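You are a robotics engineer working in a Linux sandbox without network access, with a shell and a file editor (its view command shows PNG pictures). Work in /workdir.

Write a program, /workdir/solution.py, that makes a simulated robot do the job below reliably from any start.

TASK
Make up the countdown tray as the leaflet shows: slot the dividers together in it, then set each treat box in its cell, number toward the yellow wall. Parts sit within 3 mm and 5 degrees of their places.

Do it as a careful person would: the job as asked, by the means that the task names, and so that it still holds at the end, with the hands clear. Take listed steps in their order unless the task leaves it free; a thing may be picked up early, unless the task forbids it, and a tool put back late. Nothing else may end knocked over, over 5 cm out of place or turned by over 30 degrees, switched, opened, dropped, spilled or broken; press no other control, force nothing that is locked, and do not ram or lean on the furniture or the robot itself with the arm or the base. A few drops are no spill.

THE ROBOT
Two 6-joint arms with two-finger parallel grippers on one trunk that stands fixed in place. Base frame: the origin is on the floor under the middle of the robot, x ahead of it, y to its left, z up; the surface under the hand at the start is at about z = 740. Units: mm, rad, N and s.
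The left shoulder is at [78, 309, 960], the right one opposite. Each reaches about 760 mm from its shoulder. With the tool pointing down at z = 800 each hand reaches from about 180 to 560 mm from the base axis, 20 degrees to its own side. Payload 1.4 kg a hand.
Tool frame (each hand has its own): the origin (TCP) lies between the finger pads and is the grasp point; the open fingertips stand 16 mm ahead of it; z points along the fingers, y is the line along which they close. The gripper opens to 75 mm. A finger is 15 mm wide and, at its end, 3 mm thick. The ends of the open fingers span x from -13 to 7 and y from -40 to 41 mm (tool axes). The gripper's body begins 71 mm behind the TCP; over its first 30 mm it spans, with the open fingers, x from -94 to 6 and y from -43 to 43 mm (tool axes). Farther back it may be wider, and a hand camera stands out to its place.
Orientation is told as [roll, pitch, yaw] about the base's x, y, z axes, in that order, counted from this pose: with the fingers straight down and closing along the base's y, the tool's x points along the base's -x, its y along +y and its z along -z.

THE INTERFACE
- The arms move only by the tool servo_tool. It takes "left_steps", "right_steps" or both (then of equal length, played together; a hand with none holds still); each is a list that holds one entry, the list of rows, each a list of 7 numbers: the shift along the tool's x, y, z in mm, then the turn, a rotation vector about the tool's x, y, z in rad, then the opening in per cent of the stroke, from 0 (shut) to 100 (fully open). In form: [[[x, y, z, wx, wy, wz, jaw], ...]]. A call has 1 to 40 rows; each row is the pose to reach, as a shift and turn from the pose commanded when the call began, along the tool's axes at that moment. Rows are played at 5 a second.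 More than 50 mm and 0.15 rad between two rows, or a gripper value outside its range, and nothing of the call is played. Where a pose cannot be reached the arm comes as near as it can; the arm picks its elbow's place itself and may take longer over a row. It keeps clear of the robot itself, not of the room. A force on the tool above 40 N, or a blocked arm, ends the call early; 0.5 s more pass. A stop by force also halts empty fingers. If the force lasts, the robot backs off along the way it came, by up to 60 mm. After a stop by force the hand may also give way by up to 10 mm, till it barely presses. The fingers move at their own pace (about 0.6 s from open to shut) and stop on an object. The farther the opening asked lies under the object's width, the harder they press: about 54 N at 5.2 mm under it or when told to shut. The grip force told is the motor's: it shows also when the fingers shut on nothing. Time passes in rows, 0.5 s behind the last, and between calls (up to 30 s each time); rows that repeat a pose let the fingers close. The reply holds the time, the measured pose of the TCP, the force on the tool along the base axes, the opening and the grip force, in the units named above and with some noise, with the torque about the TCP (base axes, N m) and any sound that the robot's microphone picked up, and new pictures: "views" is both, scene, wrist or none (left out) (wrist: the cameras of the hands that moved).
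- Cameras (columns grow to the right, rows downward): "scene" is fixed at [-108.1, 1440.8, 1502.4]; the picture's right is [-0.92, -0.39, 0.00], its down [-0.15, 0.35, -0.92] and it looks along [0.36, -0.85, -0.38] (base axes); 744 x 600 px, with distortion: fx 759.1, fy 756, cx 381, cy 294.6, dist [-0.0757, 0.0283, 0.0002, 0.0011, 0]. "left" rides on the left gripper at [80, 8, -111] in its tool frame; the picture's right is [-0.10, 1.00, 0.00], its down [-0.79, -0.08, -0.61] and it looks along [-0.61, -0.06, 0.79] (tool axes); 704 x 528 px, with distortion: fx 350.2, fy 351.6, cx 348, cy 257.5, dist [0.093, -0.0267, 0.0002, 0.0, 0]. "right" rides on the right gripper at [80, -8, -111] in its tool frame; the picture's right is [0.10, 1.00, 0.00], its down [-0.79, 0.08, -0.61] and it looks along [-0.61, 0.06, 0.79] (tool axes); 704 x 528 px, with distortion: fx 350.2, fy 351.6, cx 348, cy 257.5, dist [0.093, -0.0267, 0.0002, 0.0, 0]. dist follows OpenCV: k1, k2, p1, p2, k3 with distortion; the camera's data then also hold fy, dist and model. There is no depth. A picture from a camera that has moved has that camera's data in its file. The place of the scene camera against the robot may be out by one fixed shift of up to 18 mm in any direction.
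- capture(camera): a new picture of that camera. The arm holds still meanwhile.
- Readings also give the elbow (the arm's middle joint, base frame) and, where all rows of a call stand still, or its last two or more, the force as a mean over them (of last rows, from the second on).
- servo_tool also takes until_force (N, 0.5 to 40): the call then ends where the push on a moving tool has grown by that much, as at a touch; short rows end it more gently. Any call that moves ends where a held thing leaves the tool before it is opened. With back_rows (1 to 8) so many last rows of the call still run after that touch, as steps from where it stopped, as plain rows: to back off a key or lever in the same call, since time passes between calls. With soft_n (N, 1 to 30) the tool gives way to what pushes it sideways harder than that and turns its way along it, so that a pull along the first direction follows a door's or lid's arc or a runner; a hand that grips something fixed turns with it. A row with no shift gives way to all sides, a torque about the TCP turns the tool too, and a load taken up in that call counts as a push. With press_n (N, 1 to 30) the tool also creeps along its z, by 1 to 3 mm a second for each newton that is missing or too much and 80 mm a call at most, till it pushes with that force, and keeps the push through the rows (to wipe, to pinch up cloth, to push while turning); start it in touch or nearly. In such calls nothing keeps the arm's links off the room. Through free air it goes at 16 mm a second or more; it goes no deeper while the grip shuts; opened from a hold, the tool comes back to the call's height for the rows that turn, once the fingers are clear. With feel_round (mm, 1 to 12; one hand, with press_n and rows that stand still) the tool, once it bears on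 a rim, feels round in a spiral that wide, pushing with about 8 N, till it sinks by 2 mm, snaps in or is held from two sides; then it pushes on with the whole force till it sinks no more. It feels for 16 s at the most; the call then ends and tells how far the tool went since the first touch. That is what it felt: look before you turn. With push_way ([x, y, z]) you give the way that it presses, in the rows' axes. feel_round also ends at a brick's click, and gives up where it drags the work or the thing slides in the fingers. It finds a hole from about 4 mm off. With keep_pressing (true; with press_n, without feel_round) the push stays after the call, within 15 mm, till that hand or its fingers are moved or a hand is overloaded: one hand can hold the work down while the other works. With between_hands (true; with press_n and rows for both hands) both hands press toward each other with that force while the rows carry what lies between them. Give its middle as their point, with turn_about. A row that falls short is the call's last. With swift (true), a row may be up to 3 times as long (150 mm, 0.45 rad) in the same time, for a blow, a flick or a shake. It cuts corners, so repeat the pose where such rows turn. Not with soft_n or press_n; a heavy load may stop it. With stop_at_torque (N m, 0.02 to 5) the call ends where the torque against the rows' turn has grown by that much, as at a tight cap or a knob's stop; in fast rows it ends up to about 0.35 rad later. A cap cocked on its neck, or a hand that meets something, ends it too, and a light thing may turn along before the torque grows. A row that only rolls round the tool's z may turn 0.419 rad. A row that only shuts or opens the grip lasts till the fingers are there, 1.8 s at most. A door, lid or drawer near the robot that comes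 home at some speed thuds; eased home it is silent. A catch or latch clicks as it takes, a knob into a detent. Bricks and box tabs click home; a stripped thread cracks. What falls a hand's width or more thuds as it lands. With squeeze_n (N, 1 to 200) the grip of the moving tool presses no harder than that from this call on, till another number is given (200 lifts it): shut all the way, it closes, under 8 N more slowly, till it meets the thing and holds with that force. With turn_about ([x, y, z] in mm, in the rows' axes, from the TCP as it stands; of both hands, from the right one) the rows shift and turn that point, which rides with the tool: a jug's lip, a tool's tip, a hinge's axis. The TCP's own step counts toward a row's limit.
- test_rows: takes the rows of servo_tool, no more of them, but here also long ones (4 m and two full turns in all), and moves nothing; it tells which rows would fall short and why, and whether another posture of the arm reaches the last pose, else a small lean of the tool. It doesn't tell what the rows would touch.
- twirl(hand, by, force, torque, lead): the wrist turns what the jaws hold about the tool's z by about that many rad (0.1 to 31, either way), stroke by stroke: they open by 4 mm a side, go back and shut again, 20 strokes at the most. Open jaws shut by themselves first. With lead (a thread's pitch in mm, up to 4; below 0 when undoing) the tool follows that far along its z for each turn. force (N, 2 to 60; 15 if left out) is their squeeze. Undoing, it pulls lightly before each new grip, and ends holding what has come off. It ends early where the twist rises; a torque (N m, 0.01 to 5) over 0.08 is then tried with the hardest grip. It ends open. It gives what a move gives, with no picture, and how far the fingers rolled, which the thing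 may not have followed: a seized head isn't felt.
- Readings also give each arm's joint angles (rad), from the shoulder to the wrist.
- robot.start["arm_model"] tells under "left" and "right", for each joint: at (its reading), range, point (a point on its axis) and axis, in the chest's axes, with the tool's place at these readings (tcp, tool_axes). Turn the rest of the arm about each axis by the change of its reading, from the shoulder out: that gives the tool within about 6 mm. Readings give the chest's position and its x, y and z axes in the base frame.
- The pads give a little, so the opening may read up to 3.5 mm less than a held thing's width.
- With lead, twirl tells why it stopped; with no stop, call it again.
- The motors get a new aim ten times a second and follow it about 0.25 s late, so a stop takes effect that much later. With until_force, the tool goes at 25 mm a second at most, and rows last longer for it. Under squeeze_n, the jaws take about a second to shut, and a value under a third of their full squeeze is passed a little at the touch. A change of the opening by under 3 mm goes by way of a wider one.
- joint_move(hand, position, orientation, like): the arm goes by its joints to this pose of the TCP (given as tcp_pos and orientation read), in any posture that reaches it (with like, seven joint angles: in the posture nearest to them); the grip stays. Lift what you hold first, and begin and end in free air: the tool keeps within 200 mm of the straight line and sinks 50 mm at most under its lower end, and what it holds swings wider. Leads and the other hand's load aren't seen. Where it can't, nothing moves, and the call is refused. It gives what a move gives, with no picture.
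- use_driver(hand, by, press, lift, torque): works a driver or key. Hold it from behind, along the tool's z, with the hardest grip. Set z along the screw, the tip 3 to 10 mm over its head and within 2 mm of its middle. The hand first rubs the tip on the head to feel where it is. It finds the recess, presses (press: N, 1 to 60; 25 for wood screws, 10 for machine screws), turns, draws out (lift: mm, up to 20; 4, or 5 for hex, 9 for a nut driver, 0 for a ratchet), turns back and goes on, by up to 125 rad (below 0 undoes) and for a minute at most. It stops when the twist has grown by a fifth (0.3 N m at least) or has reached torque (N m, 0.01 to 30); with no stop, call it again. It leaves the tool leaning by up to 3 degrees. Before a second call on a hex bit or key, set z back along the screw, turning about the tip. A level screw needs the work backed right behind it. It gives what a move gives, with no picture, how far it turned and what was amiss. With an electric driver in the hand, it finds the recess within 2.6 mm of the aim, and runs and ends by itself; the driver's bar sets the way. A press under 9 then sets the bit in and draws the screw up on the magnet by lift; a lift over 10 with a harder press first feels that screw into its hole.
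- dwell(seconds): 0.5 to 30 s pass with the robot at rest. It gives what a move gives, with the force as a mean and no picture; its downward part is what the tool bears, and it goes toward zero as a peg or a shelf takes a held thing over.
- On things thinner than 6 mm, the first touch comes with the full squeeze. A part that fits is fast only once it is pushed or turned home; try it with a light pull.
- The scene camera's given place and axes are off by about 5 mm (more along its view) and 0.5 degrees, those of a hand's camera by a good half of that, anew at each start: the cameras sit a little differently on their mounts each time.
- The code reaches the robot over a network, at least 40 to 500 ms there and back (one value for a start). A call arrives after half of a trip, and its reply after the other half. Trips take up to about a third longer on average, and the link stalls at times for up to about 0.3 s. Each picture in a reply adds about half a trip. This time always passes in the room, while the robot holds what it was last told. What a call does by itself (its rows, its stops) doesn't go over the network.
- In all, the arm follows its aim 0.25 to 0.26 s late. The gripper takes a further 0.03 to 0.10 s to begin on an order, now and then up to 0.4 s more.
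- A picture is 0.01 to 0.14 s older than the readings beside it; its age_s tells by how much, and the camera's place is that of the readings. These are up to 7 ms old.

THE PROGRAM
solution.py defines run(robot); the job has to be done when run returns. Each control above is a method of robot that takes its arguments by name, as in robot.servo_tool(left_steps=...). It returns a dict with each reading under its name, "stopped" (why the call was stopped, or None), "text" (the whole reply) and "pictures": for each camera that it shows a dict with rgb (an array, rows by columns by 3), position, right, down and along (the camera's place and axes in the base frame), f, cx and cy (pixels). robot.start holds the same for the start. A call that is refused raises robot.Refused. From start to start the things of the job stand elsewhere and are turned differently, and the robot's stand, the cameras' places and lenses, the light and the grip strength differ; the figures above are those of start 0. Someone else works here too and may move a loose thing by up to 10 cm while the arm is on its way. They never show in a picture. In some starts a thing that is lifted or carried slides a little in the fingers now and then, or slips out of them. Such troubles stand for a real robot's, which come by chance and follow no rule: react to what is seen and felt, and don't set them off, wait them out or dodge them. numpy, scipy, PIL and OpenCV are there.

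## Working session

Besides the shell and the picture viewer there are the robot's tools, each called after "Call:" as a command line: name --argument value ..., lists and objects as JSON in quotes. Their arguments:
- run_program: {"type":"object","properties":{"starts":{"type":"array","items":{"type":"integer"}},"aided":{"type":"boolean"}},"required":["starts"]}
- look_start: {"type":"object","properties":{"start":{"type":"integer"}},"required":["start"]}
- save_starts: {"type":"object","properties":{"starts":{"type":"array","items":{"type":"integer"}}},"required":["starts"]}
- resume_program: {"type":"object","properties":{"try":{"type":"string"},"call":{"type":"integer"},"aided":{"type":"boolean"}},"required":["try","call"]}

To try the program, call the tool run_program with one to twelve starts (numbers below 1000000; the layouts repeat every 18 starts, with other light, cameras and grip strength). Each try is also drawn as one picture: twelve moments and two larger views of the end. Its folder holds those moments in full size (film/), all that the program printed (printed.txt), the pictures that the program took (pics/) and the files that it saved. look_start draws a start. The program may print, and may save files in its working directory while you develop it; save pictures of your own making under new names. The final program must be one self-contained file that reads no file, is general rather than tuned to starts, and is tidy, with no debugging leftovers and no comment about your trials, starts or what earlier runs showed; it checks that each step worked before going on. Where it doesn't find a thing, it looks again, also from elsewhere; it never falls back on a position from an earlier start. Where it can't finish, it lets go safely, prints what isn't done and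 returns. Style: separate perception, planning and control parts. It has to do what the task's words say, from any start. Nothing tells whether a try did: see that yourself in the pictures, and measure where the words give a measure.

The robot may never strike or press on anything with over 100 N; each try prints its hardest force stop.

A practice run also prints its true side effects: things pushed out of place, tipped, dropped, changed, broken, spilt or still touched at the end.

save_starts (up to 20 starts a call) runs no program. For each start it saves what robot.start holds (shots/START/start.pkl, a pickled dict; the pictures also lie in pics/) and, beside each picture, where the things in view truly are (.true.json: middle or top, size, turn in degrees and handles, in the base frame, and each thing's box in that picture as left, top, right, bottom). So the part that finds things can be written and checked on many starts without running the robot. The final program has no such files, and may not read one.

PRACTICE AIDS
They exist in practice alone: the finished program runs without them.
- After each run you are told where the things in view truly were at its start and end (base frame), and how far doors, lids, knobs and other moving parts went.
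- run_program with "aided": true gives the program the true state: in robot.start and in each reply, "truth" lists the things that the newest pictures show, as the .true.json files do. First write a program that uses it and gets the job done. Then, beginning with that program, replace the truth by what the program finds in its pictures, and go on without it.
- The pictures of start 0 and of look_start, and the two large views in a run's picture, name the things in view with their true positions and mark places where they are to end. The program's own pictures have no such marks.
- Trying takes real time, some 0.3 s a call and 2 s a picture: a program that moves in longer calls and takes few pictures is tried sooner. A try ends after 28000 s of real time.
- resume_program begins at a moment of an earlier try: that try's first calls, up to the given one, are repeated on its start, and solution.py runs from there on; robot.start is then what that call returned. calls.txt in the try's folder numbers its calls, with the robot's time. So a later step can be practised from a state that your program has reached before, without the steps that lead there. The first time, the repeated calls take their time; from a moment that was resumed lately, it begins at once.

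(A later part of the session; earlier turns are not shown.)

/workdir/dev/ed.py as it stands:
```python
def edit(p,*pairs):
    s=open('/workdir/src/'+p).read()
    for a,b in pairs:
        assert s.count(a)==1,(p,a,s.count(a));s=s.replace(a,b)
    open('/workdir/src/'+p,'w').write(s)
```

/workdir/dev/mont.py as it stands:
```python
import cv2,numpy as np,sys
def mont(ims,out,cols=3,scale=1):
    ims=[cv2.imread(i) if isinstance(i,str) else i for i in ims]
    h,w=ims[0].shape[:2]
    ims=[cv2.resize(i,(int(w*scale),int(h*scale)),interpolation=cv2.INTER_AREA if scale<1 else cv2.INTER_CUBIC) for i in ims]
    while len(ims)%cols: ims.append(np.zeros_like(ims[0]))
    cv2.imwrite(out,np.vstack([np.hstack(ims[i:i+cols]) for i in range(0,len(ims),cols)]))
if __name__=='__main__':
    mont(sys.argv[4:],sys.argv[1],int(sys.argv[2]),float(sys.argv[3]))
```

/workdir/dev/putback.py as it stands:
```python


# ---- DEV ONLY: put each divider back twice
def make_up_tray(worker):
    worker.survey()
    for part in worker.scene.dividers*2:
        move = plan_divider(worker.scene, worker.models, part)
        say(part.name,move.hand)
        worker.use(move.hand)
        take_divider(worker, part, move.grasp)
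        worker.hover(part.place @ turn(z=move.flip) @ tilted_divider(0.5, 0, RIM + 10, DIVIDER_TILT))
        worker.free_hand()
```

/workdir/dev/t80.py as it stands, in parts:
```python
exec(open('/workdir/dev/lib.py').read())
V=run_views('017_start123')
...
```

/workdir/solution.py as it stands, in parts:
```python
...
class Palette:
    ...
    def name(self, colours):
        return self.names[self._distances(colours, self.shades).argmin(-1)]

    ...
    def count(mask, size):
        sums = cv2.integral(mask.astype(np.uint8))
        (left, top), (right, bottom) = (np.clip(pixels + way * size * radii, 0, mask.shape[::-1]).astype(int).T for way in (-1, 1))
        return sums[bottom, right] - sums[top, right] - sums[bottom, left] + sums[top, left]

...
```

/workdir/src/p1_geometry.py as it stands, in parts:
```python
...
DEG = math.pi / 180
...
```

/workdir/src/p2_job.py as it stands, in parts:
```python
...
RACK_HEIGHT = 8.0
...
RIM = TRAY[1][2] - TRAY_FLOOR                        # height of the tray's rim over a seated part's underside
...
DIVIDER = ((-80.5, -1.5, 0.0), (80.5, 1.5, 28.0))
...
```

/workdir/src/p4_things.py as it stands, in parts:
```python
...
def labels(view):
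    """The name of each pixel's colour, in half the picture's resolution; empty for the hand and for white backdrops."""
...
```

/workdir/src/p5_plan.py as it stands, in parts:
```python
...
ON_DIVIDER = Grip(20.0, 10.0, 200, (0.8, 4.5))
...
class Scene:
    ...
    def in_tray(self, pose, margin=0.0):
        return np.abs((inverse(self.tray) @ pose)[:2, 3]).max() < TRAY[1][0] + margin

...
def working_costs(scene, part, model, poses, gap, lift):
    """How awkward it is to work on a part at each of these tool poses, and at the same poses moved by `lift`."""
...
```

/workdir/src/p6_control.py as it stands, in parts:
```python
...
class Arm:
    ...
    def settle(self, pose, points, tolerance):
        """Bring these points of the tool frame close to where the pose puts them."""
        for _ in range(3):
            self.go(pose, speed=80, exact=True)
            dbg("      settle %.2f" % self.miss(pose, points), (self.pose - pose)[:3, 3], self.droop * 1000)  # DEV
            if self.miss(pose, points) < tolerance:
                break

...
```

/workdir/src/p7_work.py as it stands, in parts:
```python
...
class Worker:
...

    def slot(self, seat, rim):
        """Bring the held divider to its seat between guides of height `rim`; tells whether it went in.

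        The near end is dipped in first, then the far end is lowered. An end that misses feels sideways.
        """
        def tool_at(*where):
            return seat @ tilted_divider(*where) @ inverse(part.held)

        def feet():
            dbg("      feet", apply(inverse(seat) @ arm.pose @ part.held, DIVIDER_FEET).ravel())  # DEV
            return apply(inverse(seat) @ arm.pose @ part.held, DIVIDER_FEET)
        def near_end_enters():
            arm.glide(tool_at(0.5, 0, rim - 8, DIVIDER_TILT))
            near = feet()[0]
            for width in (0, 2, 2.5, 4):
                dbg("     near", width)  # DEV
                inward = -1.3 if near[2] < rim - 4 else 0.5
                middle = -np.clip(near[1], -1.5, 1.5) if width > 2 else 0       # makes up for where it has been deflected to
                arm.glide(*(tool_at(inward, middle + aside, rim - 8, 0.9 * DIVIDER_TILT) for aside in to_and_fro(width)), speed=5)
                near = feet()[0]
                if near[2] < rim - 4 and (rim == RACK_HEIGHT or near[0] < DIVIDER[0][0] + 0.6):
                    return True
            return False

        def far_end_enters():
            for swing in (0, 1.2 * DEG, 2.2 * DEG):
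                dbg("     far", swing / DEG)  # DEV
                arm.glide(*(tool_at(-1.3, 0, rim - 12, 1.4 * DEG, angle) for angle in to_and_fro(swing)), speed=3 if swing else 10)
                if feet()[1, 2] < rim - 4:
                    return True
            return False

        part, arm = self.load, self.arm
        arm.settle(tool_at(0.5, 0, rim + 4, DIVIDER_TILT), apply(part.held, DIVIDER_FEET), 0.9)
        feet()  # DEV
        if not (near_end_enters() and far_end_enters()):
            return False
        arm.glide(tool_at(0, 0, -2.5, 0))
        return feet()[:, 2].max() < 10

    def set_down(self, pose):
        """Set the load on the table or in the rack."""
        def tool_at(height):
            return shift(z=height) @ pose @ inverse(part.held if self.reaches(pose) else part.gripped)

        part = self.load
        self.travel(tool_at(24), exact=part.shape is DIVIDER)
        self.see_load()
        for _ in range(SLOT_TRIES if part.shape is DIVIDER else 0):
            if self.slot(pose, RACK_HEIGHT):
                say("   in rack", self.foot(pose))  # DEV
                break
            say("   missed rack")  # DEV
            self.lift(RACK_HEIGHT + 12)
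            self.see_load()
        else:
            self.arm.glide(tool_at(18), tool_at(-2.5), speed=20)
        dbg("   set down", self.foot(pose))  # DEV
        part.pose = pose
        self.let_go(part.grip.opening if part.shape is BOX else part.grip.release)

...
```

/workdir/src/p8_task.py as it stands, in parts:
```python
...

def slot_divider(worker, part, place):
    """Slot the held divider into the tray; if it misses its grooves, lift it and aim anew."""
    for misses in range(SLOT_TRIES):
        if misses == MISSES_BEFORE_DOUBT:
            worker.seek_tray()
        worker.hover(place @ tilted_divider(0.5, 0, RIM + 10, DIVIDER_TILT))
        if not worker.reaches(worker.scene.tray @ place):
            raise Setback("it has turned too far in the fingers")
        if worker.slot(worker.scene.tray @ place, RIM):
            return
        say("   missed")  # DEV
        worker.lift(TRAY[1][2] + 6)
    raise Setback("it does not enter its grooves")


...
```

Call:
run_program --starts '[123,120]' --aided true

```text
start 123: the program ran to its end; ended at 1379 s after 483 calls; force stops 0; side effects: none; picture: runs/019_start123/film.png
truly, at the start (base frame, mm): black divider middle [480.0, 220.0, 760.0], turned 0.0 degrees; purple divider middle [480.0, 262.0, 760.0], turned 0.0 degrees; black divider middle [480.0, 304.0, 760.0], turned 0.0 degrees; purple divider middle [480.0, 346.0, 760.0], turned 0.0 degrees; orange treat box middle [639.0, -297.0, 775.0], turned -173.0 degrees; white treat box middle [336.0, 155.0, 772.0], turned -14.0 degrees; green treat box middle [463.0, -195.0, 775.0], turned -47.0 degrees; purple treat box middle [373.0, -376.0, 772.0], turned -90.0 degrees; yellow treat box middle [507.0, 518.0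, 769.0], turned 61.0 degrees; red treat box middle [585.0, -427.0, 769.0], turned 102.0 degrees; teal treat box middle [547.0, -127.0, 775.0], turned 66.0 degrees; pink treat box middle [641.0, 139.0, 775.0], turned 0.0 degrees; black treat box middle [437.0, -334.0, 775.0], turned -102.0 degrees
truly, at the end (base frame, mm): black divider middle [490.0, 220.0, 760.0], turned 0.0 degrees; purple divider middle [485.0, 262.0, 760.0], turned 0.0 degrees; black divider middle [483.0, 304.0, 760.0], turned 0.0 degrees; purple divider middle [491.0, 346.0, 760.0], turned 0.0 degrees; orange treat box middle [639.0, -297.0, 775.0], turned -173.0 degrees; white treat box middle [337.0, 154.0, 769.0], turned -12.0 degrees; green treat box middle [463.0, -195.0, 775.0], turned -47.0 degrees; purple treat box middle [373.0, -378.0, 772.0], turned -90.0 degrees; yellow treat box middle [507.0, 518.0, 769.0], turned 61.0 degrees; red treat box middle [585.0, -427.0, 769.0], turned 102.0 degrees; teal treat box middle [547.0, -127.0, 775.0], turned 66.0 degrees; pink treat box middle [641.0, 139.0, 775.0], turned 0.0 degrees; black treat box middle [437.0, -334.0, 775.0], turned -102.0 degrees
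[18 t24] black divider left
[36 t82]    missed rack
[45 t109]    missed rack
[53 t134]    missed rack
[62 t162]    missed rack
[71 t191]    missed rack
[76 t200] black divider left
[95 t253]    missed rack
[103 t278]    missed rack
[111 t303]    missed rack
[119 t328]    missed rack
[127 t355]    missed rack
[132 t364] purple divider left
[151 t413]    missed rack
[159 t438]    missed rack
[168 t466]    missed rack
[177 t493]    missed rack
[186 t522]    missed rack
[191 t532] purple divider left
[209 t579]    missed rack
[217 t604]    missed rack
[225 t629]    missed rack
[233 t655]    missed rack
[243 t686]    missed rack
[248 t696] black divider left
[267 t750]    missed rack
[275 t775]    missed rack
[284 t804]    missed rack
[292 t830]    missed rack
[302 t862]    missed rack
[307 t871] black divider left
[327 t927]    missed rack
[335 t952]    missed rack
[343 t977]    missed rack
[351 t1002]    missed rack
[360 t1031]    missed rack
[365 t1040] purple divider left
[384 t1090]    missed rack
[392 t1115]    missed rack
[401 t1144]    missed rack
[410 t1172]    missed rack
[419 t1200]    missed rack
[424 t1210] purple divider left
[442 t1259]    missed rack
[450 t1284]    missed rack
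[460 t1314]    missed rack
[469 t1341]    missed rack
[477 t1366]    missed rack
Not in place: black divider, black divider, purple divider, purple divider, green treat box, white treat box, orange treat box, red treat box, yellow treat box, purple treat box, black treat box, pink treat box, teal treat box.
real 2357 cpu 51 calls 484 pics 80

start 120: the program ran to its end; ended at 1348 s after 475 calls; force stops 0; side effects: none; picture: runs/019_start120/film.png
truly, at the start (base frame, mm): black divider middle [480.0, 170.0, 760.0], turned 0.0 degrees; purple divider middle [480.0, 212.0, 760.0], turned 0.0 degrees; black divider middle [480.0, 254.0, 760.0], turned 0.0 degrees; purple divider middle [480.0, 296.0, 760.0], turned 0.0 degrees; orange treat box middle [564.0, -394.0, 775.0], turned 5.0 degrees; white treat box middle [610.0, 419.0, 772.0], turned -134.0 degrees; green treat box middle [633.0, -14.0, 775.0], turned -101.0 degrees; purple treat box middle [232.0, -221.0, 769.0], turned -65.0 degrees; yellow treat box middle [344.0, 252.0, 772.0], turned -174.0 degrees; red treat box middle [441.0, -231.0, 775.0], turned 123.0 degrees; teal treat box middle [476.0, -87.0, 775.0], turned -110.0 degrees; pink treat box middle [375.0, 359.0, 775.0], turned -8.0 degrees; black treat box middle [532.0, -207.0, 775.0], turned -85.0 degrees; countdown tray middle [480.0, 45.0, 762.0], turned -90.0 degrees; countdown project board middle [515.0, -5.0, 747.0], turned -90.0 degrees
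truly, at the end (base frame, mm): black divider middle [484.0, 170.0, 760.0], turned 0.0 degrees; purple divider middle [483.0, 211.0, 760.0], turned 0.0 degrees; black divider middle [483.0, 254.0, 760.0], turned 0.0 degrees; purple divider middle [484.0, 282.0, 754.0], turned 0.0 degrees; orange treat box middle [564.0, -394.0, 775.0], turned 5.0 degrees; white treat box middle [611.0, 421.0, 772.0], turned -133.0 degrees; green treat box middle [633.0, -14.0, 775.0], turned -101.0 degrees; purple treat box middle [232.0, -221.0, 769.0], turned -65.0 degrees; yellow treat box middle [343.0, 252.0, 772.0], turned -176.0 degrees; red treat box middle [441.0, -231.0, 775.0], turned 123.0 degrees; teal treat box middle [476.0, -87.0, 775.0], turned -110.0 degrees; pink treat box middle [376.0, 359.0, 775.0], turned -8.0 degrees; black treat box middle [532.0, -207.0, 775.0], turned -85.0 degrees
[18 t22] black divider left
[36 t79]    missed rack
[45 t106]    missed rack
[55 t136]    missed rack
[63 t161]    missed rack
[73 t191]    missed rack
[78 t202] black divider left
[100 t263]    missed rack
[108 t288]    missed rack
[118 t318]    missed rack
[130 t360]    missed rack
[139 t387]    missed rack
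[144 t397] purple divider left
[163 t446]    missed rack
[173 t478]    missed rack
[183 t510]    missed rack
[191 t536]    missed rack
[201 t566]    missed rack
[206 t576] purple divider left
[224 t623]    missed rack
[233 t652]    missed rack
[241 t678]    missed rack
[250 t701]    in rack [ 2.34 -0.08  1.99]
[252 t704] black divider left
[273 t763]    missed rack
[282 t791]    missed rack
[290 t817]    missed rack
[298 t842]    missed rack
[308 t872]    missed rack
[313 t882] black divider left
[331 t934]    missed rack
[341 t965]    missed rack
[350 t989]    in rack [ 1.59 -0.34 -0.48]
[352 t991] purple divider left
[371 t1042]    missed rack
[380 t1070]    missed rack
[390 t1102]    missed rack
[400 t1134]    missed rack
[409 t1161]    missed rack
[414 t1171] purple divider left
[434 t1225]    missed rack
[444 t1255]    missed rack
[452 t1281]    missed rack
[460 t1307]    missed rack
[469 t1334]    missed rack
Not in place: black divider, black divider, purple divider, purple divider, green treat box, white treat box, orange treat box, red treat box, yellow treat box, purple treat box, black treat box, pink treat box, teal treat box.
real 2282 cpu 47 calls 476 pics 75
```

```bash
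cd /workdir; grep -h "feet\|near\|far\|rack\|set down" runs/019_start123/debug.txt | cut -c1-110 | sed -n 1,62p
```

```text
  20    rack 129 137 [  0.32 125.22  -0.05]
  23    rack 63 70 [  0.31 125.31   0.01]
  31       feet [-80.22   0.28  12.47  80.23   0.01  25.8 ]
  32       feet [-79.88  -0.12   0.27  80.53  -0.12  14.13]
  32      near 0
  33       feet [-80.57   0.12   0.3   79.93  -0.09  13.01]
  33      far 0.0
  34       feet [-79.31  -0.49  -0.03  81.6   -0.64   5.13]
  34      far 1.2
  35       feet [-79.44  -0.15  -0.14  81.48  -0.4    4.98]
  35      far 2.2
  36       feet [-79.62   0.09  -0.12  81.3   -0.19   5.04]
  36    missed rack
  40       feet [-79.72  -0.61  12.3   80.66  -0.68  26.36]
  41       feet [-79.44   0.43   0.86  80.92   0.68  15.22]
  41      near 0
  42       feet [-81.31  -0.34   1.28  79.14  -0.46  14.52]
  42      far 0.0
  43       feet [-80.98   0.02   0.64  79.95  -0.11   5.39]
  43      far 1.2
  44       feet [-81.01  -0.04   0.5   79.92  -0.39   5.06]
  44      far 2.2
  45       feet [-80.6    0.6    0.45  80.33   0.1    5.15]
  45    missed rack
  48       feet [-79.78  -0.04  12.14  80.59   0.09  26.35]
  49       feet [-79.13  -0.53   0.58  81.18  -0.37  15.44]
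  49      near 0
  50       feet [-81.59  -0.13   0.78  78.9   -0.14  13.57]
  50      far 0.0
  51       feet [-81.07  -1.16   0.97  79.86  -1.73   5.74]
  51      far 1.2
  52       feet [-80.98  -0.42   0.28  79.95  -0.69   5.03]
  52      far 2.2
  53       feet [-80.89   0.22   0.69  80.04  -0.35   5.43]
  53    missed rack
  57       feet [-80.2   -0.38  12.09  80.19  -0.41  25.99]
  58       feet [-79.45   0.54   0.78  80.88   0.14  15.48]
  58      near 0
  59       feet [-81.41  -0.33   1.02  79.1   -0.32  13.51]
  59      far 0.0
  60       feet [-81.5   -0.07   0.6   79.44  -0.13   5.06]
  60      far 1.2
  61       feet [-81.46   0.05   0.53  79.49  -0.36   4.64]
  61      far 2.2
  62       feet [-81.49   0.15   0.47  79.46  -0.33   4.28]
  62    missed rack
  66       feet [-80.17   0.58  11.94  80.22   0.39  25.91]
  67       feet [-79.16  -0.02   7.41  81.18  -0.46  21.98]
  67      near 0
  68       feet [-79.17  -0.33   7.59  81.28  -0.81  20.88]
  68      near 2
  69       feet [-78.95  -0.22   7.68  81.54  -0.68  20.5 ]
  69      near 2.5
  70       feet [-78.87  -0.24   7.5   81.58  -0.72  20.78]
  70      near 4
  71       feet [-78.8   -0.28   7.45  81.67  -0.48  20.58]
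  71    missed rack
  74    set down [2.14 0.61 1.47]
  78    rack 123 134 [  0.28 209.17  -0.  ]
  81    rack 64 71 [  0.34 209.22   0.  ]
  90       feet [-80.38  -0.71  12.12  80.    -0.41  26.16]
  91       feet [-79.43   0.48   0.98  80.93   0.14  15.27]
```

```bash
cd /workdir; cat > /tmp/e.py <<'E'
import sys;sys.path.insert(0,'/workdir/dev')
from ed import edit
edit('p7_work.py',
('''        def far_end_enters():
''','''        def far_end_enters():
            height, tilt = (rim - 12, 1.4 * DEG) if in_tray else (0, -0.5 * DEG)
'''),
('tool_at(-1.3, 0, rim - 12, 1.4 * DEG, angle)','tool_at(-1.3, 0, height, tilt, angle)'),
('(rim == RACK_HEIGHT or near[0] < DIVIDER[0][0] + 0.6)','(near[0] < DIVIDER[0][0] + 0.6 or not in_tray)'),
('''    def slot(self, seat, rim):
        """Bring the held divider to its seat between guides of height `rim`; tells whether it went in.
''','''    def slot(self, seat):
        """Bring the held divider to its seat in the tray's grooves or in the rack; tells whether it went in.
'''),
('''        part, arm = self.load, self.arm
        arm.settle(tool_at(0.5, 0, rim + 4''','''        part, arm, in_tray = self.load, self.arm, self.scene.in_tray(seat)
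        rim = RIM if in_tray else RACK_HEIGHT
        arm.settle(tool_at(0.5, 0, rim + 4'''),
('self.slot(pose, RACK_HEIGHT)','self.slot(pose)'))
edit('p8_task.py',('worker.slot(worker.scene.tray @ place, RIM)','worker.slot(worker.scene.tray @ place)'))
E
python /tmp/e.py; sed -i 's/dividers\*2/dividers/' dev/putback.py; bash dev/build.sh dev/putback.py dev/devlog.py
```

```text
(no output)
```

Call:
run_program --starts '[123,120]' --aided true

```text
start 123: the program ran to its end; ended at 241 s after 105 calls; force stops 0; side effects: none; picture: runs/020_start123/film.png
truly, at the start (base frame, mm): black divider middle [480.0, 220.0, 760.0], turned 0.0 degrees; purple divider middle [480.0, 262.0, 760.0], turned 0.0 degrees; black divider middle [480.0, 304.0, 760.0], turned 0.0 degrees; purple divider middle [480.0, 346.0, 760.0], turned 0.0 degrees; orange treat box middle [639.0, -297.0, 775.0], turned -173.0 degrees; white treat box middle [336.0, 155.0, 772.0], turned -14.0 degrees; green treat box middle [463.0, -195.0, 775.0], turned -47.0 degrees; purple treat box middle [373.0, -376.0, 772.0], turned -90.0 degrees; yellow treat box middle [507.0, 518.0, 769.0], turned 61.0 degrees; red treat box middle [585.0, -427.0, 769.0], turned 102.0 degrees; teal treat box middle [547.0, -127.0, 775.0], turned 66.0 degrees; pink treat box middle [641.0, 139.0, 775.0], turned 0.0 degrees; black treat box middle [437.0, -334.0, 775.0], turned -102.0 degrees
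truly, at the end (base frame, mm): black divider middle [482.0, 220.0, 760.0], turned 0.0 degrees; purple divider middle [482.0, 262.0, 760.0], turned 0.0 degrees; black divider middle [483.0, 304.0, 760.0], turned 0.0 degrees; purple divider middle [482.0, 346.0, 760.0], turned 0.0 degrees; orange treat box middle [639.0, -297.0, 775.0], turned -173.0 degrees; white treat box middle [336.0, 155.0, 772.0], turned -14.0 degrees; green treat box middle [463.0, -195.0, 775.0], turned -47.0 degrees; purple treat box middle [373.0, -377.0, 772.0], turned -90.0 degrees; yellow treat box middle [507.0, 518.0, 769.0], turned 61.0 degrees; red treat box middle [585.0, -427.0, 769.0], turned 102.0 degrees; teal treat box middle [547.0, -127.0, 775.0], turned 66.0 degrees; pink treat box middle [641.0, 139.0, 775.0], turned 0.0 degrees; black treat box middle [437.0, -334.0, 775.0], turned -102.0 degrees
[18 t24] black divider left
[35 t74]    in rack [ 1.27 -0.55  0.08]
[37 t76] black divider left
[56 t127]    in rack [ 2.   -0.17  3.57]
[58 t130] purple divider left
[75 t169]    in rack [ 0.65 -0.24  1.02]
[77 t171] purple divider left
[95 t219]    missed rack
[102 t236]    in rack [0.41 0.2  0.92]
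Not in place: black divider, black divider, purple divider, purple divider, green treat box, white treat box, orange treat box, red treat box, yellow treat box, purple treat box, black treat box, pink treat box, teal treat box.
real 449 cpu 19 calls 106 pics 25

start 120: the program ran to its end; ended at 293 s after 124 calls; force stops 0; side effects: none; picture: runs/020_start120/film.png
truly, at the start (base frame, mm): black divider middle [480.0, 170.0, 760.0], turned 0.0 degrees; purple divider middle [480.0, 212.0, 760.0], turned 0.0 degrees; black divider middle [480.0, 254.0, 760.0], turned 0.0 degrees; purple divider middle [480.0, 296.0, 760.0], turned 0.0 degrees; orange treat box middle [564.0, -394.0, 775.0], turned 5.0 degrees; white treat box middle [610.0, 419.0, 772.0], turned -134.0 degrees; green treat box middle [633.0, -14.0, 775.0], turned -101.0 degrees; purple treat box middle [232.0, -221.0, 769.0], turned -65.0 degrees; yellow treat box middle [344.0, 252.0, 772.0], turned -174.0 degrees; red treat box middle [441.0, -231.0, 775.0], turned 123.0 degrees; teal treat box middle [476.0, -87.0, 775.0], turned -110.0 degrees; pink treat box middle [375.0, 359.0, 775.0], turned -8.0 degrees; black treat box middle [532.0, -207.0, 775.0], turned -85.0 degrees; countdown tray middle [480.0, 45.0, 762.0], turned -90.0 degrees; countdown project board middle [515.0, -5.0, 747.0], turned -90.0 degrees
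truly, at the end (base frame, mm): black divider middle [481.0, 169.0, 760.0], turned 0.0 degrees; purple divider middle [480.0, 212.0, 760.0], turned 0.0 degrees; black divider middle [482.0, 254.0, 760.0], turned 0.0 degrees; purple divider middle [481.0, 296.0, 760.0], turned 0.0 degrees; orange treat box middle [564.0, -394.0, 775.0], turned 5.0 degrees; white treat box middle [610.0, 419.0, 772.0], turned -134.0 degrees; green treat box middle [633.0, -14.0, 775.0], turned -101.0 degrees; purple treat box middle [232.0, -221.0, 769.0], turned -65.0 degrees; yellow treat box middle [344.0, 252.0, 772.0], turned -174.0 degrees; red treat box middle [441.0, -231.0, 775.0], turned 123.0 degrees; teal treat box middle [476.0, -87.0, 775.0], turned -110.0 degrees; pink treat box middle [375.0, 359.0, 775.0], turned -8.0 degrees; black treat box middle [532.0, -207.0, 775.0], turned -85.0 degrees
[18 t22] black divider left
[37 t77]    in rack [ 0.76 -0.62  0.48]
[39 t79] black divider left
[60 t138]    missed rack
[70 t166]    in rack [ 1.64 -0.53  1.21]
[72 t168] purple divider left
[90 t210]    in rack [-0.23 -0.6  -0.26]
[92 t212] purple divider left
[112 t265]    missed rack
[121 t287]    in rack [ 0.94  0.41 -0.67]
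Not in place: black divider, black divider, purple divider, purple divider, green treat box, white treat box, orange treat box, red treat box, yellow treat box, purple treat box, black treat box, pink treat box, teal treat box.
real 539 cpu 19 calls 125 pics 26
```

```bash
cd /workdir; cat > dev/final.sh <<'E'
#!/bin/bash
cd /workdir; cat src/p*.py | grep -v "# DEV" > solution.py; python -c "import ast;ast.parse(open('solution.py').read())"; wc -l solution.py
E
bash dev/final.sh; cat > dev/lint.py <<'E'
import ast,builtins,collections,re
src=open('/workdir/solution.py').read();t=ast.parse(src)
loads=collections.Counter(n.id for n in ast.walk(t) if isinstance(n,ast.Name) and isinstance(n.ctx,ast.Load))
attrs=collections.Counter(n.attr for n in ast.walk(t) if isinstance(n,ast.Attribute) and isinstance(n.ctx,ast.Load))
top=set()
for n in t.body:
    if isinstance(n,(ast.FunctionDef,ast.ClassDef)): top.add(n.name)
    elif isinstance(n,ast.Assign):
        for x in n.targets: top|={y.id for y in ast.walk(x) if isinstance(y,ast.Name)}
    elif isinstance(n,ast.Import): top|={a.asname or a.name for a in n.names}
print('unused top',[n for n in top if not loads[n]])
print('unused methods',[f.name for c in t.body if isinstance(c,ast.ClassDef) for f in c.body if isinstance(f,ast.FunctionDef) and not attrs[f.name] and not f.name.startswith('__')])
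print('attrs never read',{n.attr for n in ast.walk(t) if isinstance(n,ast.Attribute) and isinstance(n.ctx,ast.Store) and not attrs[n.attr]})
for f in [f for c in t.body for f in ([c] if isinstance(c,ast.FunctionDef) else c.body if isinstance(c,ast.ClassDef) else []) if isinstance(f,ast.FunctionDef)]:
    st={n.id for n in ast.walk(f) if isinstance(n,ast.Name) and isinstance(n.ctx,ast.Store)}|{a.arg for n in ast.walk(f) if isinstance(n,ast.arguments) for a in n.args+[x for x in (n.vararg,n.kwarg) if x]}|{n.name for n in ast.walk(f) if isinstance(n,(ast.FunctionDef,ast.ExceptHandler)) and n is not f}
    ld={n.id for n in ast.walk(f) if isinstance(n,ast.Name) and isinstance(n.ctx,ast.Load)}
    un=st-ld-{'_','self',None};ud=ld-st-top-set(dir(builtins))
    if un or ud: print(f.name,'unused',un,'undefined',ud)
print('long',[i+1 for i,l in enumerate(src.split('\n')) if len(l)>140], 'blank3',[src[:m.start()].count('\n') for m in re.finditer(r'\n\n\n\n',src)])
print([l for l in src.split('\n') if re.search(r'dbg|say\(|DEV|truth|open\(|pickle|trial|\brun \d',l)])
E
python dev/lint.py; sed -n 175,330p src/p4_see.py
```

```text
2187 solution.py
unused top ['run']
unused methods []
attrs never read set()
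go unused set() undefined {'exact', 'speed'}
glide unused set() undefined {'speed'}
slot_divider unused {'part'} undefined set()
long [962, 1297] blank3 []
[]
    return across.matches(across.slope(across.even[..., 0] - across.even[..., 2]), on_mat & on_wood, 18, 0.2)


def grid_matches(view, pose, points, ways, reach):
    """Thin bright lines on the mat, where they lie far enough apart in the picture."""
    across = Profiles(view, pose, points, ways, reach)
    neighbours = view.project(apply(pose, across.points + GRID_PITCH * across.ways[:, [1, 0, 2]]))
    light, at = across.light, across.at
    ridge = 2 * at(light, 0) + at(light, 1) + at(light, -1) - 2 * at(light, 2) - 2 * at(light, -2)
    plain = ((np.abs(((neighbours - across.pixels) * across.normals).sum(1)) > max(6, 2.1 * reach))
             & (light.min(1) > 0.45 * view.level) & (np.ptp(across.even, axis=2) < 1.3 * MAT_WARMTH * light).all(1))
    even = np.abs(at(light, 3) - at(light, -3)) < 0.5 * ridge
    return across.matches(ridge / (at(light, 0) + 1), even & plain[:, None], 0.035, 0.2)


def fit_board(view, camera, covariance, tray=None):
    """Fit the mat, starting from an expected camera pose with its covariance in the camera's axes.

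    Where the tray's pose is not known yet, the tray stands at the origin and is fitted along.
    """
    to_tray = np.eye(4) if tray is None else inverse(tray)

    def find_edges(pose, reach):
        eye = inverse(pose)[:3, 3]

        def unhidden(points, ways):
            free = ~ray_hits_block(apply(to_tray, eye), apply(to_tray, points), (-88, -88, -1), (88, 88, 34))
            return points[free], ways[free]

        borders = [unhidden(*MAT_OUTLINE)] + ([block_edges(eye, TRAY, 4)] if tray is None else [])
        found = [mat_border_matches(view, pose, *join(borders), reach)]
        if reach <= (3 if tray is None else 10):
            found.append(grid_matches(view, pose, *unhidden(*MAT_GRID), reach))
        return np.vstack(found)

    deviations = np.sqrt(np.diag(covariance))
    pixels = 3.5 * view.focal[0] * (deviations[:3].max() / max(camera[2, 3], 100) + deviations[3:].max())
    return Fit(view, inverse(camera), adjoint(camera) @ (4 * covariance) @ adjoint(camera).T, find_edges, reaches_from(pixels))


def board_fit_is_good(fit):
    return fit.inliers >= 100 and fit.share >= 0.7


def guess_cast(view, camera):
    """The camera's colour cast, from the cooler half of the table in front of the robot: that is the grey mat."""
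    x, y = np.meshgrid(np.arange(400, 681, 5.0), np.arange(-350, 351, 5.0))
    seen = apply(inverse(camera), np.c_[x.ravel(), y.ravel(), np.zeros(x.size)])
    colours = view.sample(view.project(seen[view.shows(seen)]), cv2.blur(view.rgb, (3, 3)))
    colours = colours[(colours.sum(1) > 0.6 * view.level) & (colours.min(1) < 235)]
    if len(colours) < 300:
        return view.cast
    shares = colours / colours.sum(1, keepdims=True)
    cool = np.argsort(shares[:, 0] - shares[:, 2])[len(shares) // 10:len(shares) // 3]
    return np.median(shares[cool], axis=0)


def board_template(cell, yaw):
    """The table from above, centred on the tray: positive where it is grey, negative where it is wood or card."""
    x, y = np.meshgrid(np.arange(-400, 401, cell), np.arange(-700, 701, cell), indexing="ij")
    local = np.stack([x, y], -1) @ rotation((0, 0, yaw))[:2, :2]

    def within(block, margin=0):
        return ((local > np.array(block[0][:2]) - margin) & (local < np.array(block[1][:2]) + margin)).all(-1)

    zones = (within(TRAY), within(TRAY, 20), within(MAT), within(LEAFLET), within(TABLE_TOP))
    return np.select(zones, (-3, 0, 1, 0, -1), 0).astype(np.float32)


def guess_board(view, camera):
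    """Likely camera poses in the board frame, best first. The arm's readings may be some degrees off in tilt."""
    cell, blurred = 10.0, cv2.blur(view.rgb, (5, 5))
    x, y = np.meshgrid(np.arange(0, 1101, cell), np.arange(-1100, 1101, cell), indexing="ij")
    templates = {yaw: board_template(cell, yaw) for yaw in np.arange(-12, 13, 4) * DEG}
    guesses = []
    for roll, pitch in itertools.product(np.arange(-6, 7, 2) * DEG, repeat=2):
        tilted = frame(rotation((roll, pitch, 0)) @ camera[:3, :3], camera[:3, 3])
        seen = apply(inverse(tilted), np.stack([x, y, np.zeros(x.shape)], -1))
        colours = view.balanced(view.sample(view.project(seen), blurred))
        light = colours.sum(-1)
        grey = (np.ptp(colours, axis=-1) < MAT_WARMTH * light) & (light > 0.5 * view.level)
        wood = (colours[..., 0] - colours[..., 2] > (MAT_WARMTH + 0.015) * light) & (light > 0.4 * view.level)
        area = (seen[..., 2] / np.linalg.norm(seen, axis=-1) > 0.5) * (camera[2, 3] / np.linalg.norm(seen, axis=-1)) ** 3
        evidence = ((grey * 1.0 - wood) * view.shows(seen) * area).astype(np.float32)
        scores = np.array([cv2.matchTemplate(evidence, template, cv2.TM_CCORR) for template in templates.values()])
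        yaw, row, column = np.unravel_index(scores.argmax(), scores.shape)
        board = shift(x[row, column] + 400, y[row, column] + 700) @ turn(z=list(templates)[yaw])
        guesses.append((scores.max() - 2e3 * (roll ** 2 + pitch ** 2), inverse(board) @ tilted))
    return [pose for _, pose in sorted(guesses, key=lambda guess: -guess[0])[:8]]


def find_board(view, camera):
    """Fit of the mat with the tray on it, anywhere in a picture; None if they do not show."""
    fits = []
    for guess in guess_board(view, camera):
        fit = fit_board(view, inverse(fit_board(view, guess, spread(8, 2)).pose), spread(2, 0.5))
        found = fit.matches[np.abs(fit.errors) < 0.8]
        on_sides, on_ends = (np.isin(found[:, axis], np.array(MAT)[:, axis]).sum() for axis in (0, 1))
        on_tray = (found[:, 2] > 1).sum()
        fit.counts = (fit.inliers, len(fit.errors), on_sides, on_ends, on_tray)  # DEV
        if board_fit_is_good(fit) and fit.inliers >= 300 and on_sides >= 30 and on_ends + on_tray >= 40:
            fits.append((fit.inliers + 5 * (on_sides + on_ends + on_tray), fit))
    return max(fits, key=lambda scored: scored[0], default=(0, None))[1]


# ---- The hand itself --------------------------------------------------------------------

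FINGER_FACE, FINGER_TIP = 7.5, 11.7                  # x and z of the finger's corner that the camera sees
FINGER_BACKS = ((2.0, 6.0, 8.3, 21.3), (2.6, 6.5, 8.8, 21.7))      # thickness of either finger ...
FINGER_LEVELS = (8.7, -13.3, -19.3, -50.3)                         # ... at these z
FINGER_SECTIONS = ((12.2, -8, 2.6), (-16, -20, 7), (-54, -55, 23.5), (-71, -90, 23.5))    # z, least x and thickness


def finger_lines(hand, gap):
    """Points on the outline of the fingers' backs and tips, with normals that point off the fingers."""
    backs, tips = [], []
    for way, thickness in zip((-SIDE[hand], SIDE[hand]), FINGER_BACKS):
        knots = [(FINGER_FACE, way * (gap / 2 + y), z) for y, z in zip(thickness, FINGER_LEVELS)][::way]
        backs += [points_along(*knots[:2], 2), points_along(*knots[2:], 2)]
        middle = way * (gap / 2 + 1.1)
        tips.append(points_along((FINGER_FACE, middle - 0.5, FINGER_TIP), (FINGER_FACE, middle + 0.5, FINGER_TIP), 0.24))
    return join(backs), join(tips)


def fit_fingers(view, hand, gap, mount, covariance):
    """Fit the open fingers: this gives the camera's true place on the hand."""
    backs, tips = finger_lines(hand, gap)

    def find_edges(pose, reach):
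        found = []
        for (points, ways), weight in ((backs, 0.3), (tips, 1.0))[:1 if reach > 12 else 2]:
            across = Profiles(view, pose, points, ways, reach)
            dark = (across.at(across.light, -3) < 0.75 * view.level) & (np.abs(across.at(across.warmth, -3)) < 0.13)
            found.append(across.matches(across.slope(across.light), dark, 80, weight))
        return np.vstack(found)

    return Fit(view, inverse(mount), covariance, find_edges, (30, 20, 13, 12, 10, 5, 3, 2, 2))


def hand_mask(view, hand, gap, mount, margin):
    """Pixels that the hand covers, with `margin` pixels to spare."""
    mask = np.zeros(view.rgb.shape[:2], np.uint8)
    solids = [corners((-94, -43, -125), (8, 43, -71))]
    for way in (-1, 1):
        rings = [corners((far, way * gap / 2, z), (FINGER_FACE, way * (gap / 2 + thickness), z)) for z, far, thickness in FINGER_SECTIONS]
        solids += [np.vstack(pair) for pair in zip(rings, rings[1:])]
    slider = SIDE[hand] * (gap / 2 + 23.5)
    solids.append(corners((-20, slider, -77), (8, slider - SIDE[hand] * 58, -66)))
    for solid in solids:
        pixels = view.project(apply(inverse(mount), solid))
        cv2.fillConvexPoly(mask, cv2.convexHull(np.round(pixels).astype(np.int32)), 1)
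    return cv2.dilate(mask, np.ones((2 * margin + 1, 2 * margin + 1), np.uint8))
```

```bash
cd /workdir; cat > /tmp/e.py <<'E'
import sys;sys.path.insert(0,'/workdir/dev')
from ed import edit
edit('p8_task.py',('def slot_divider(worker, part, place):','def slot_divider(worker, place):'),('    slot_divider(worker, part, place)\n','    slot_divider(worker, place)\n'))
E
python /tmp/e.py; bash dev/final.sh; sed -n '962p;1297p' solution.py; ls shots/0/pics; python - <<'E'
import cv2,sys
sys.path.insert(0,'/workdir/dev')
from mont import mont
ims=[cv2.imread(f'/workdir/shots/{s}/pics/000_right.png') for s in (1,5,8,11,14,1003)]
mont([i[:528] for i in ims],'/workdir/pics/a.png',3,0.8)
E
```

```text
2187 solution.py
    (own_inner, own_outer), (inner, outer) = ([count(mask, size) for size in (0.8, 1.8)] for mask in (labels(view) == colour, labels(view) != ""))
            costs = own + unseen + 0.5 * picks + working_costs(scene, part, model, [slot @ grasp for grasp in grasps], ON_DIVIDER.release, hover)
000_left.json
000_left.png
000_left.true.json
000_right.json
000_right.png
000_right.true.json
000_scene.json
000_scene.png
000_scene.true.json
```

View /workdir/pics/a.png

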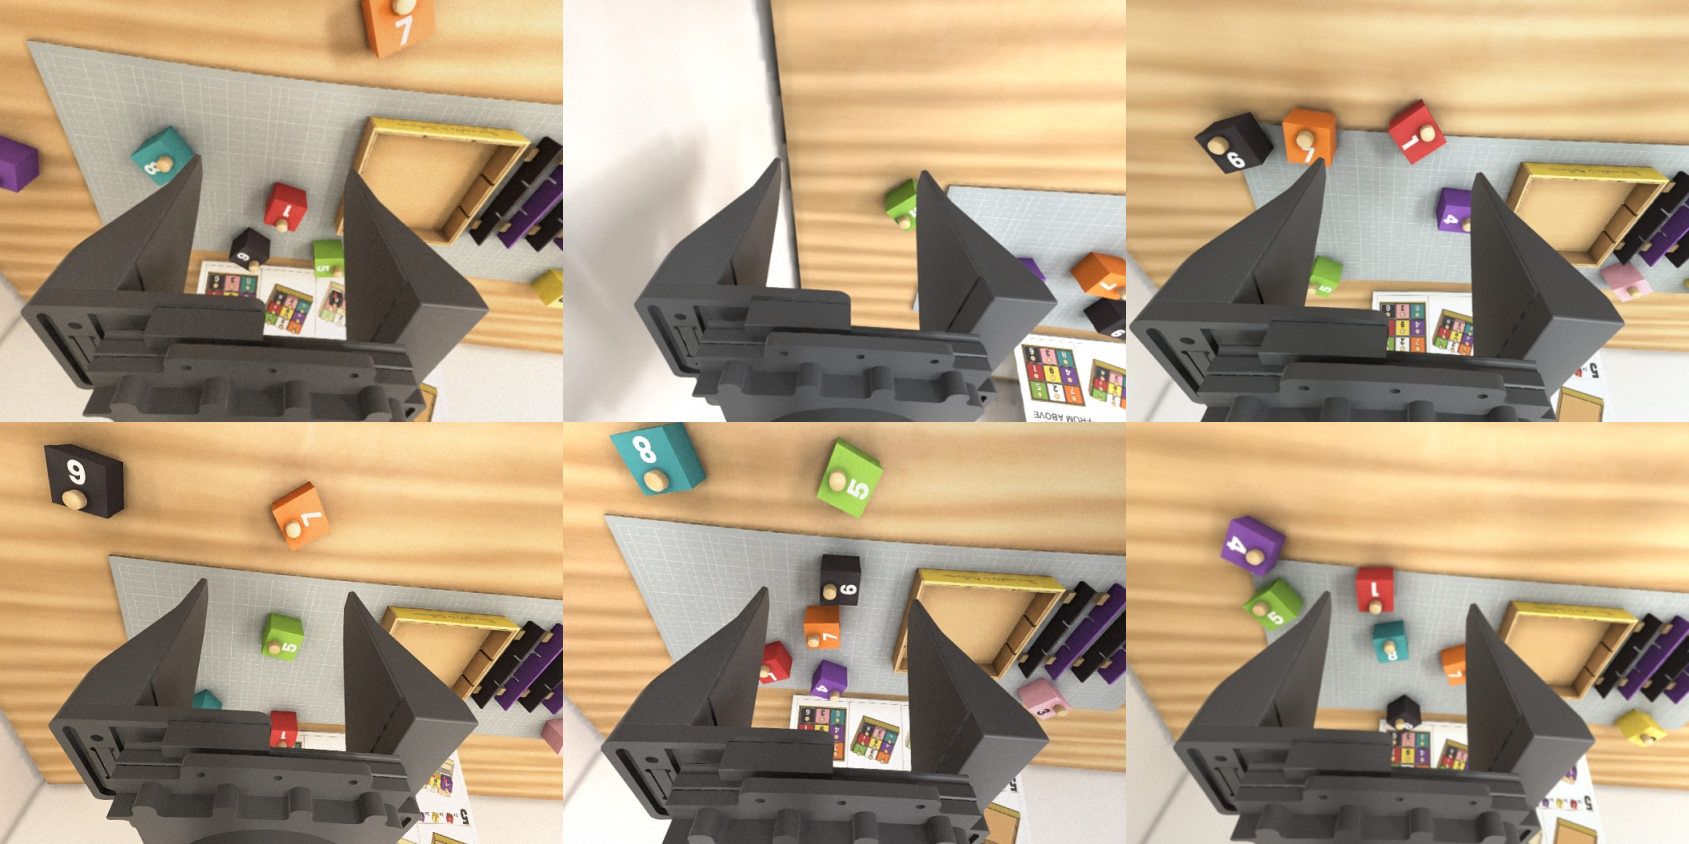

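```bash
cd /workdir; cat > /tmp/e.py <<'E'
import sys;sys.path.insert(0,'/workdir/dev')
from ed import edit
edit('p4_things.py',('''    (own_inner, own_outer), (inner, outer) = ([count(mask, size) for size in (0.8, 1.8)] for mask in (labels(view) == colour, labels(view) != ""))
''','''    own_inner, own_outer = (count(labels(view) == colour, size) for size in (0.8, 1.8))
    inner, outer = (count(labels(view) != "", size) for size in (0.8, 1.8))
'''))
edit('p5_plan.py',('''            costs = own + unseen + 0.5 * picks + working_costs(scene, part, model, [slot @ grasp for grasp in grasps], ON_DIVIDER.release, hover)
''','''            places = working_costs(scene, part, model, [slot @ grasp for grasp in grasps], ON_DIVIDER.release, hover)
            costs = own + unseen + 0.5 * picks + places
'''))
E
python /tmp/e.py; bash dev/final.sh; python dev/lint.py; cp solution.py dev/final_v1.py; md5sum solution.py
```

```text
2189 solution.py
unused top ['run']
unused methods []
attrs never read set()
go unused set() undefined {'exact', 'speed'}
glide unused set() undefined {'speed'}
long [] blank3 []
[]
1017333c471ee55c2a732b605a50cd85  solution.py
```

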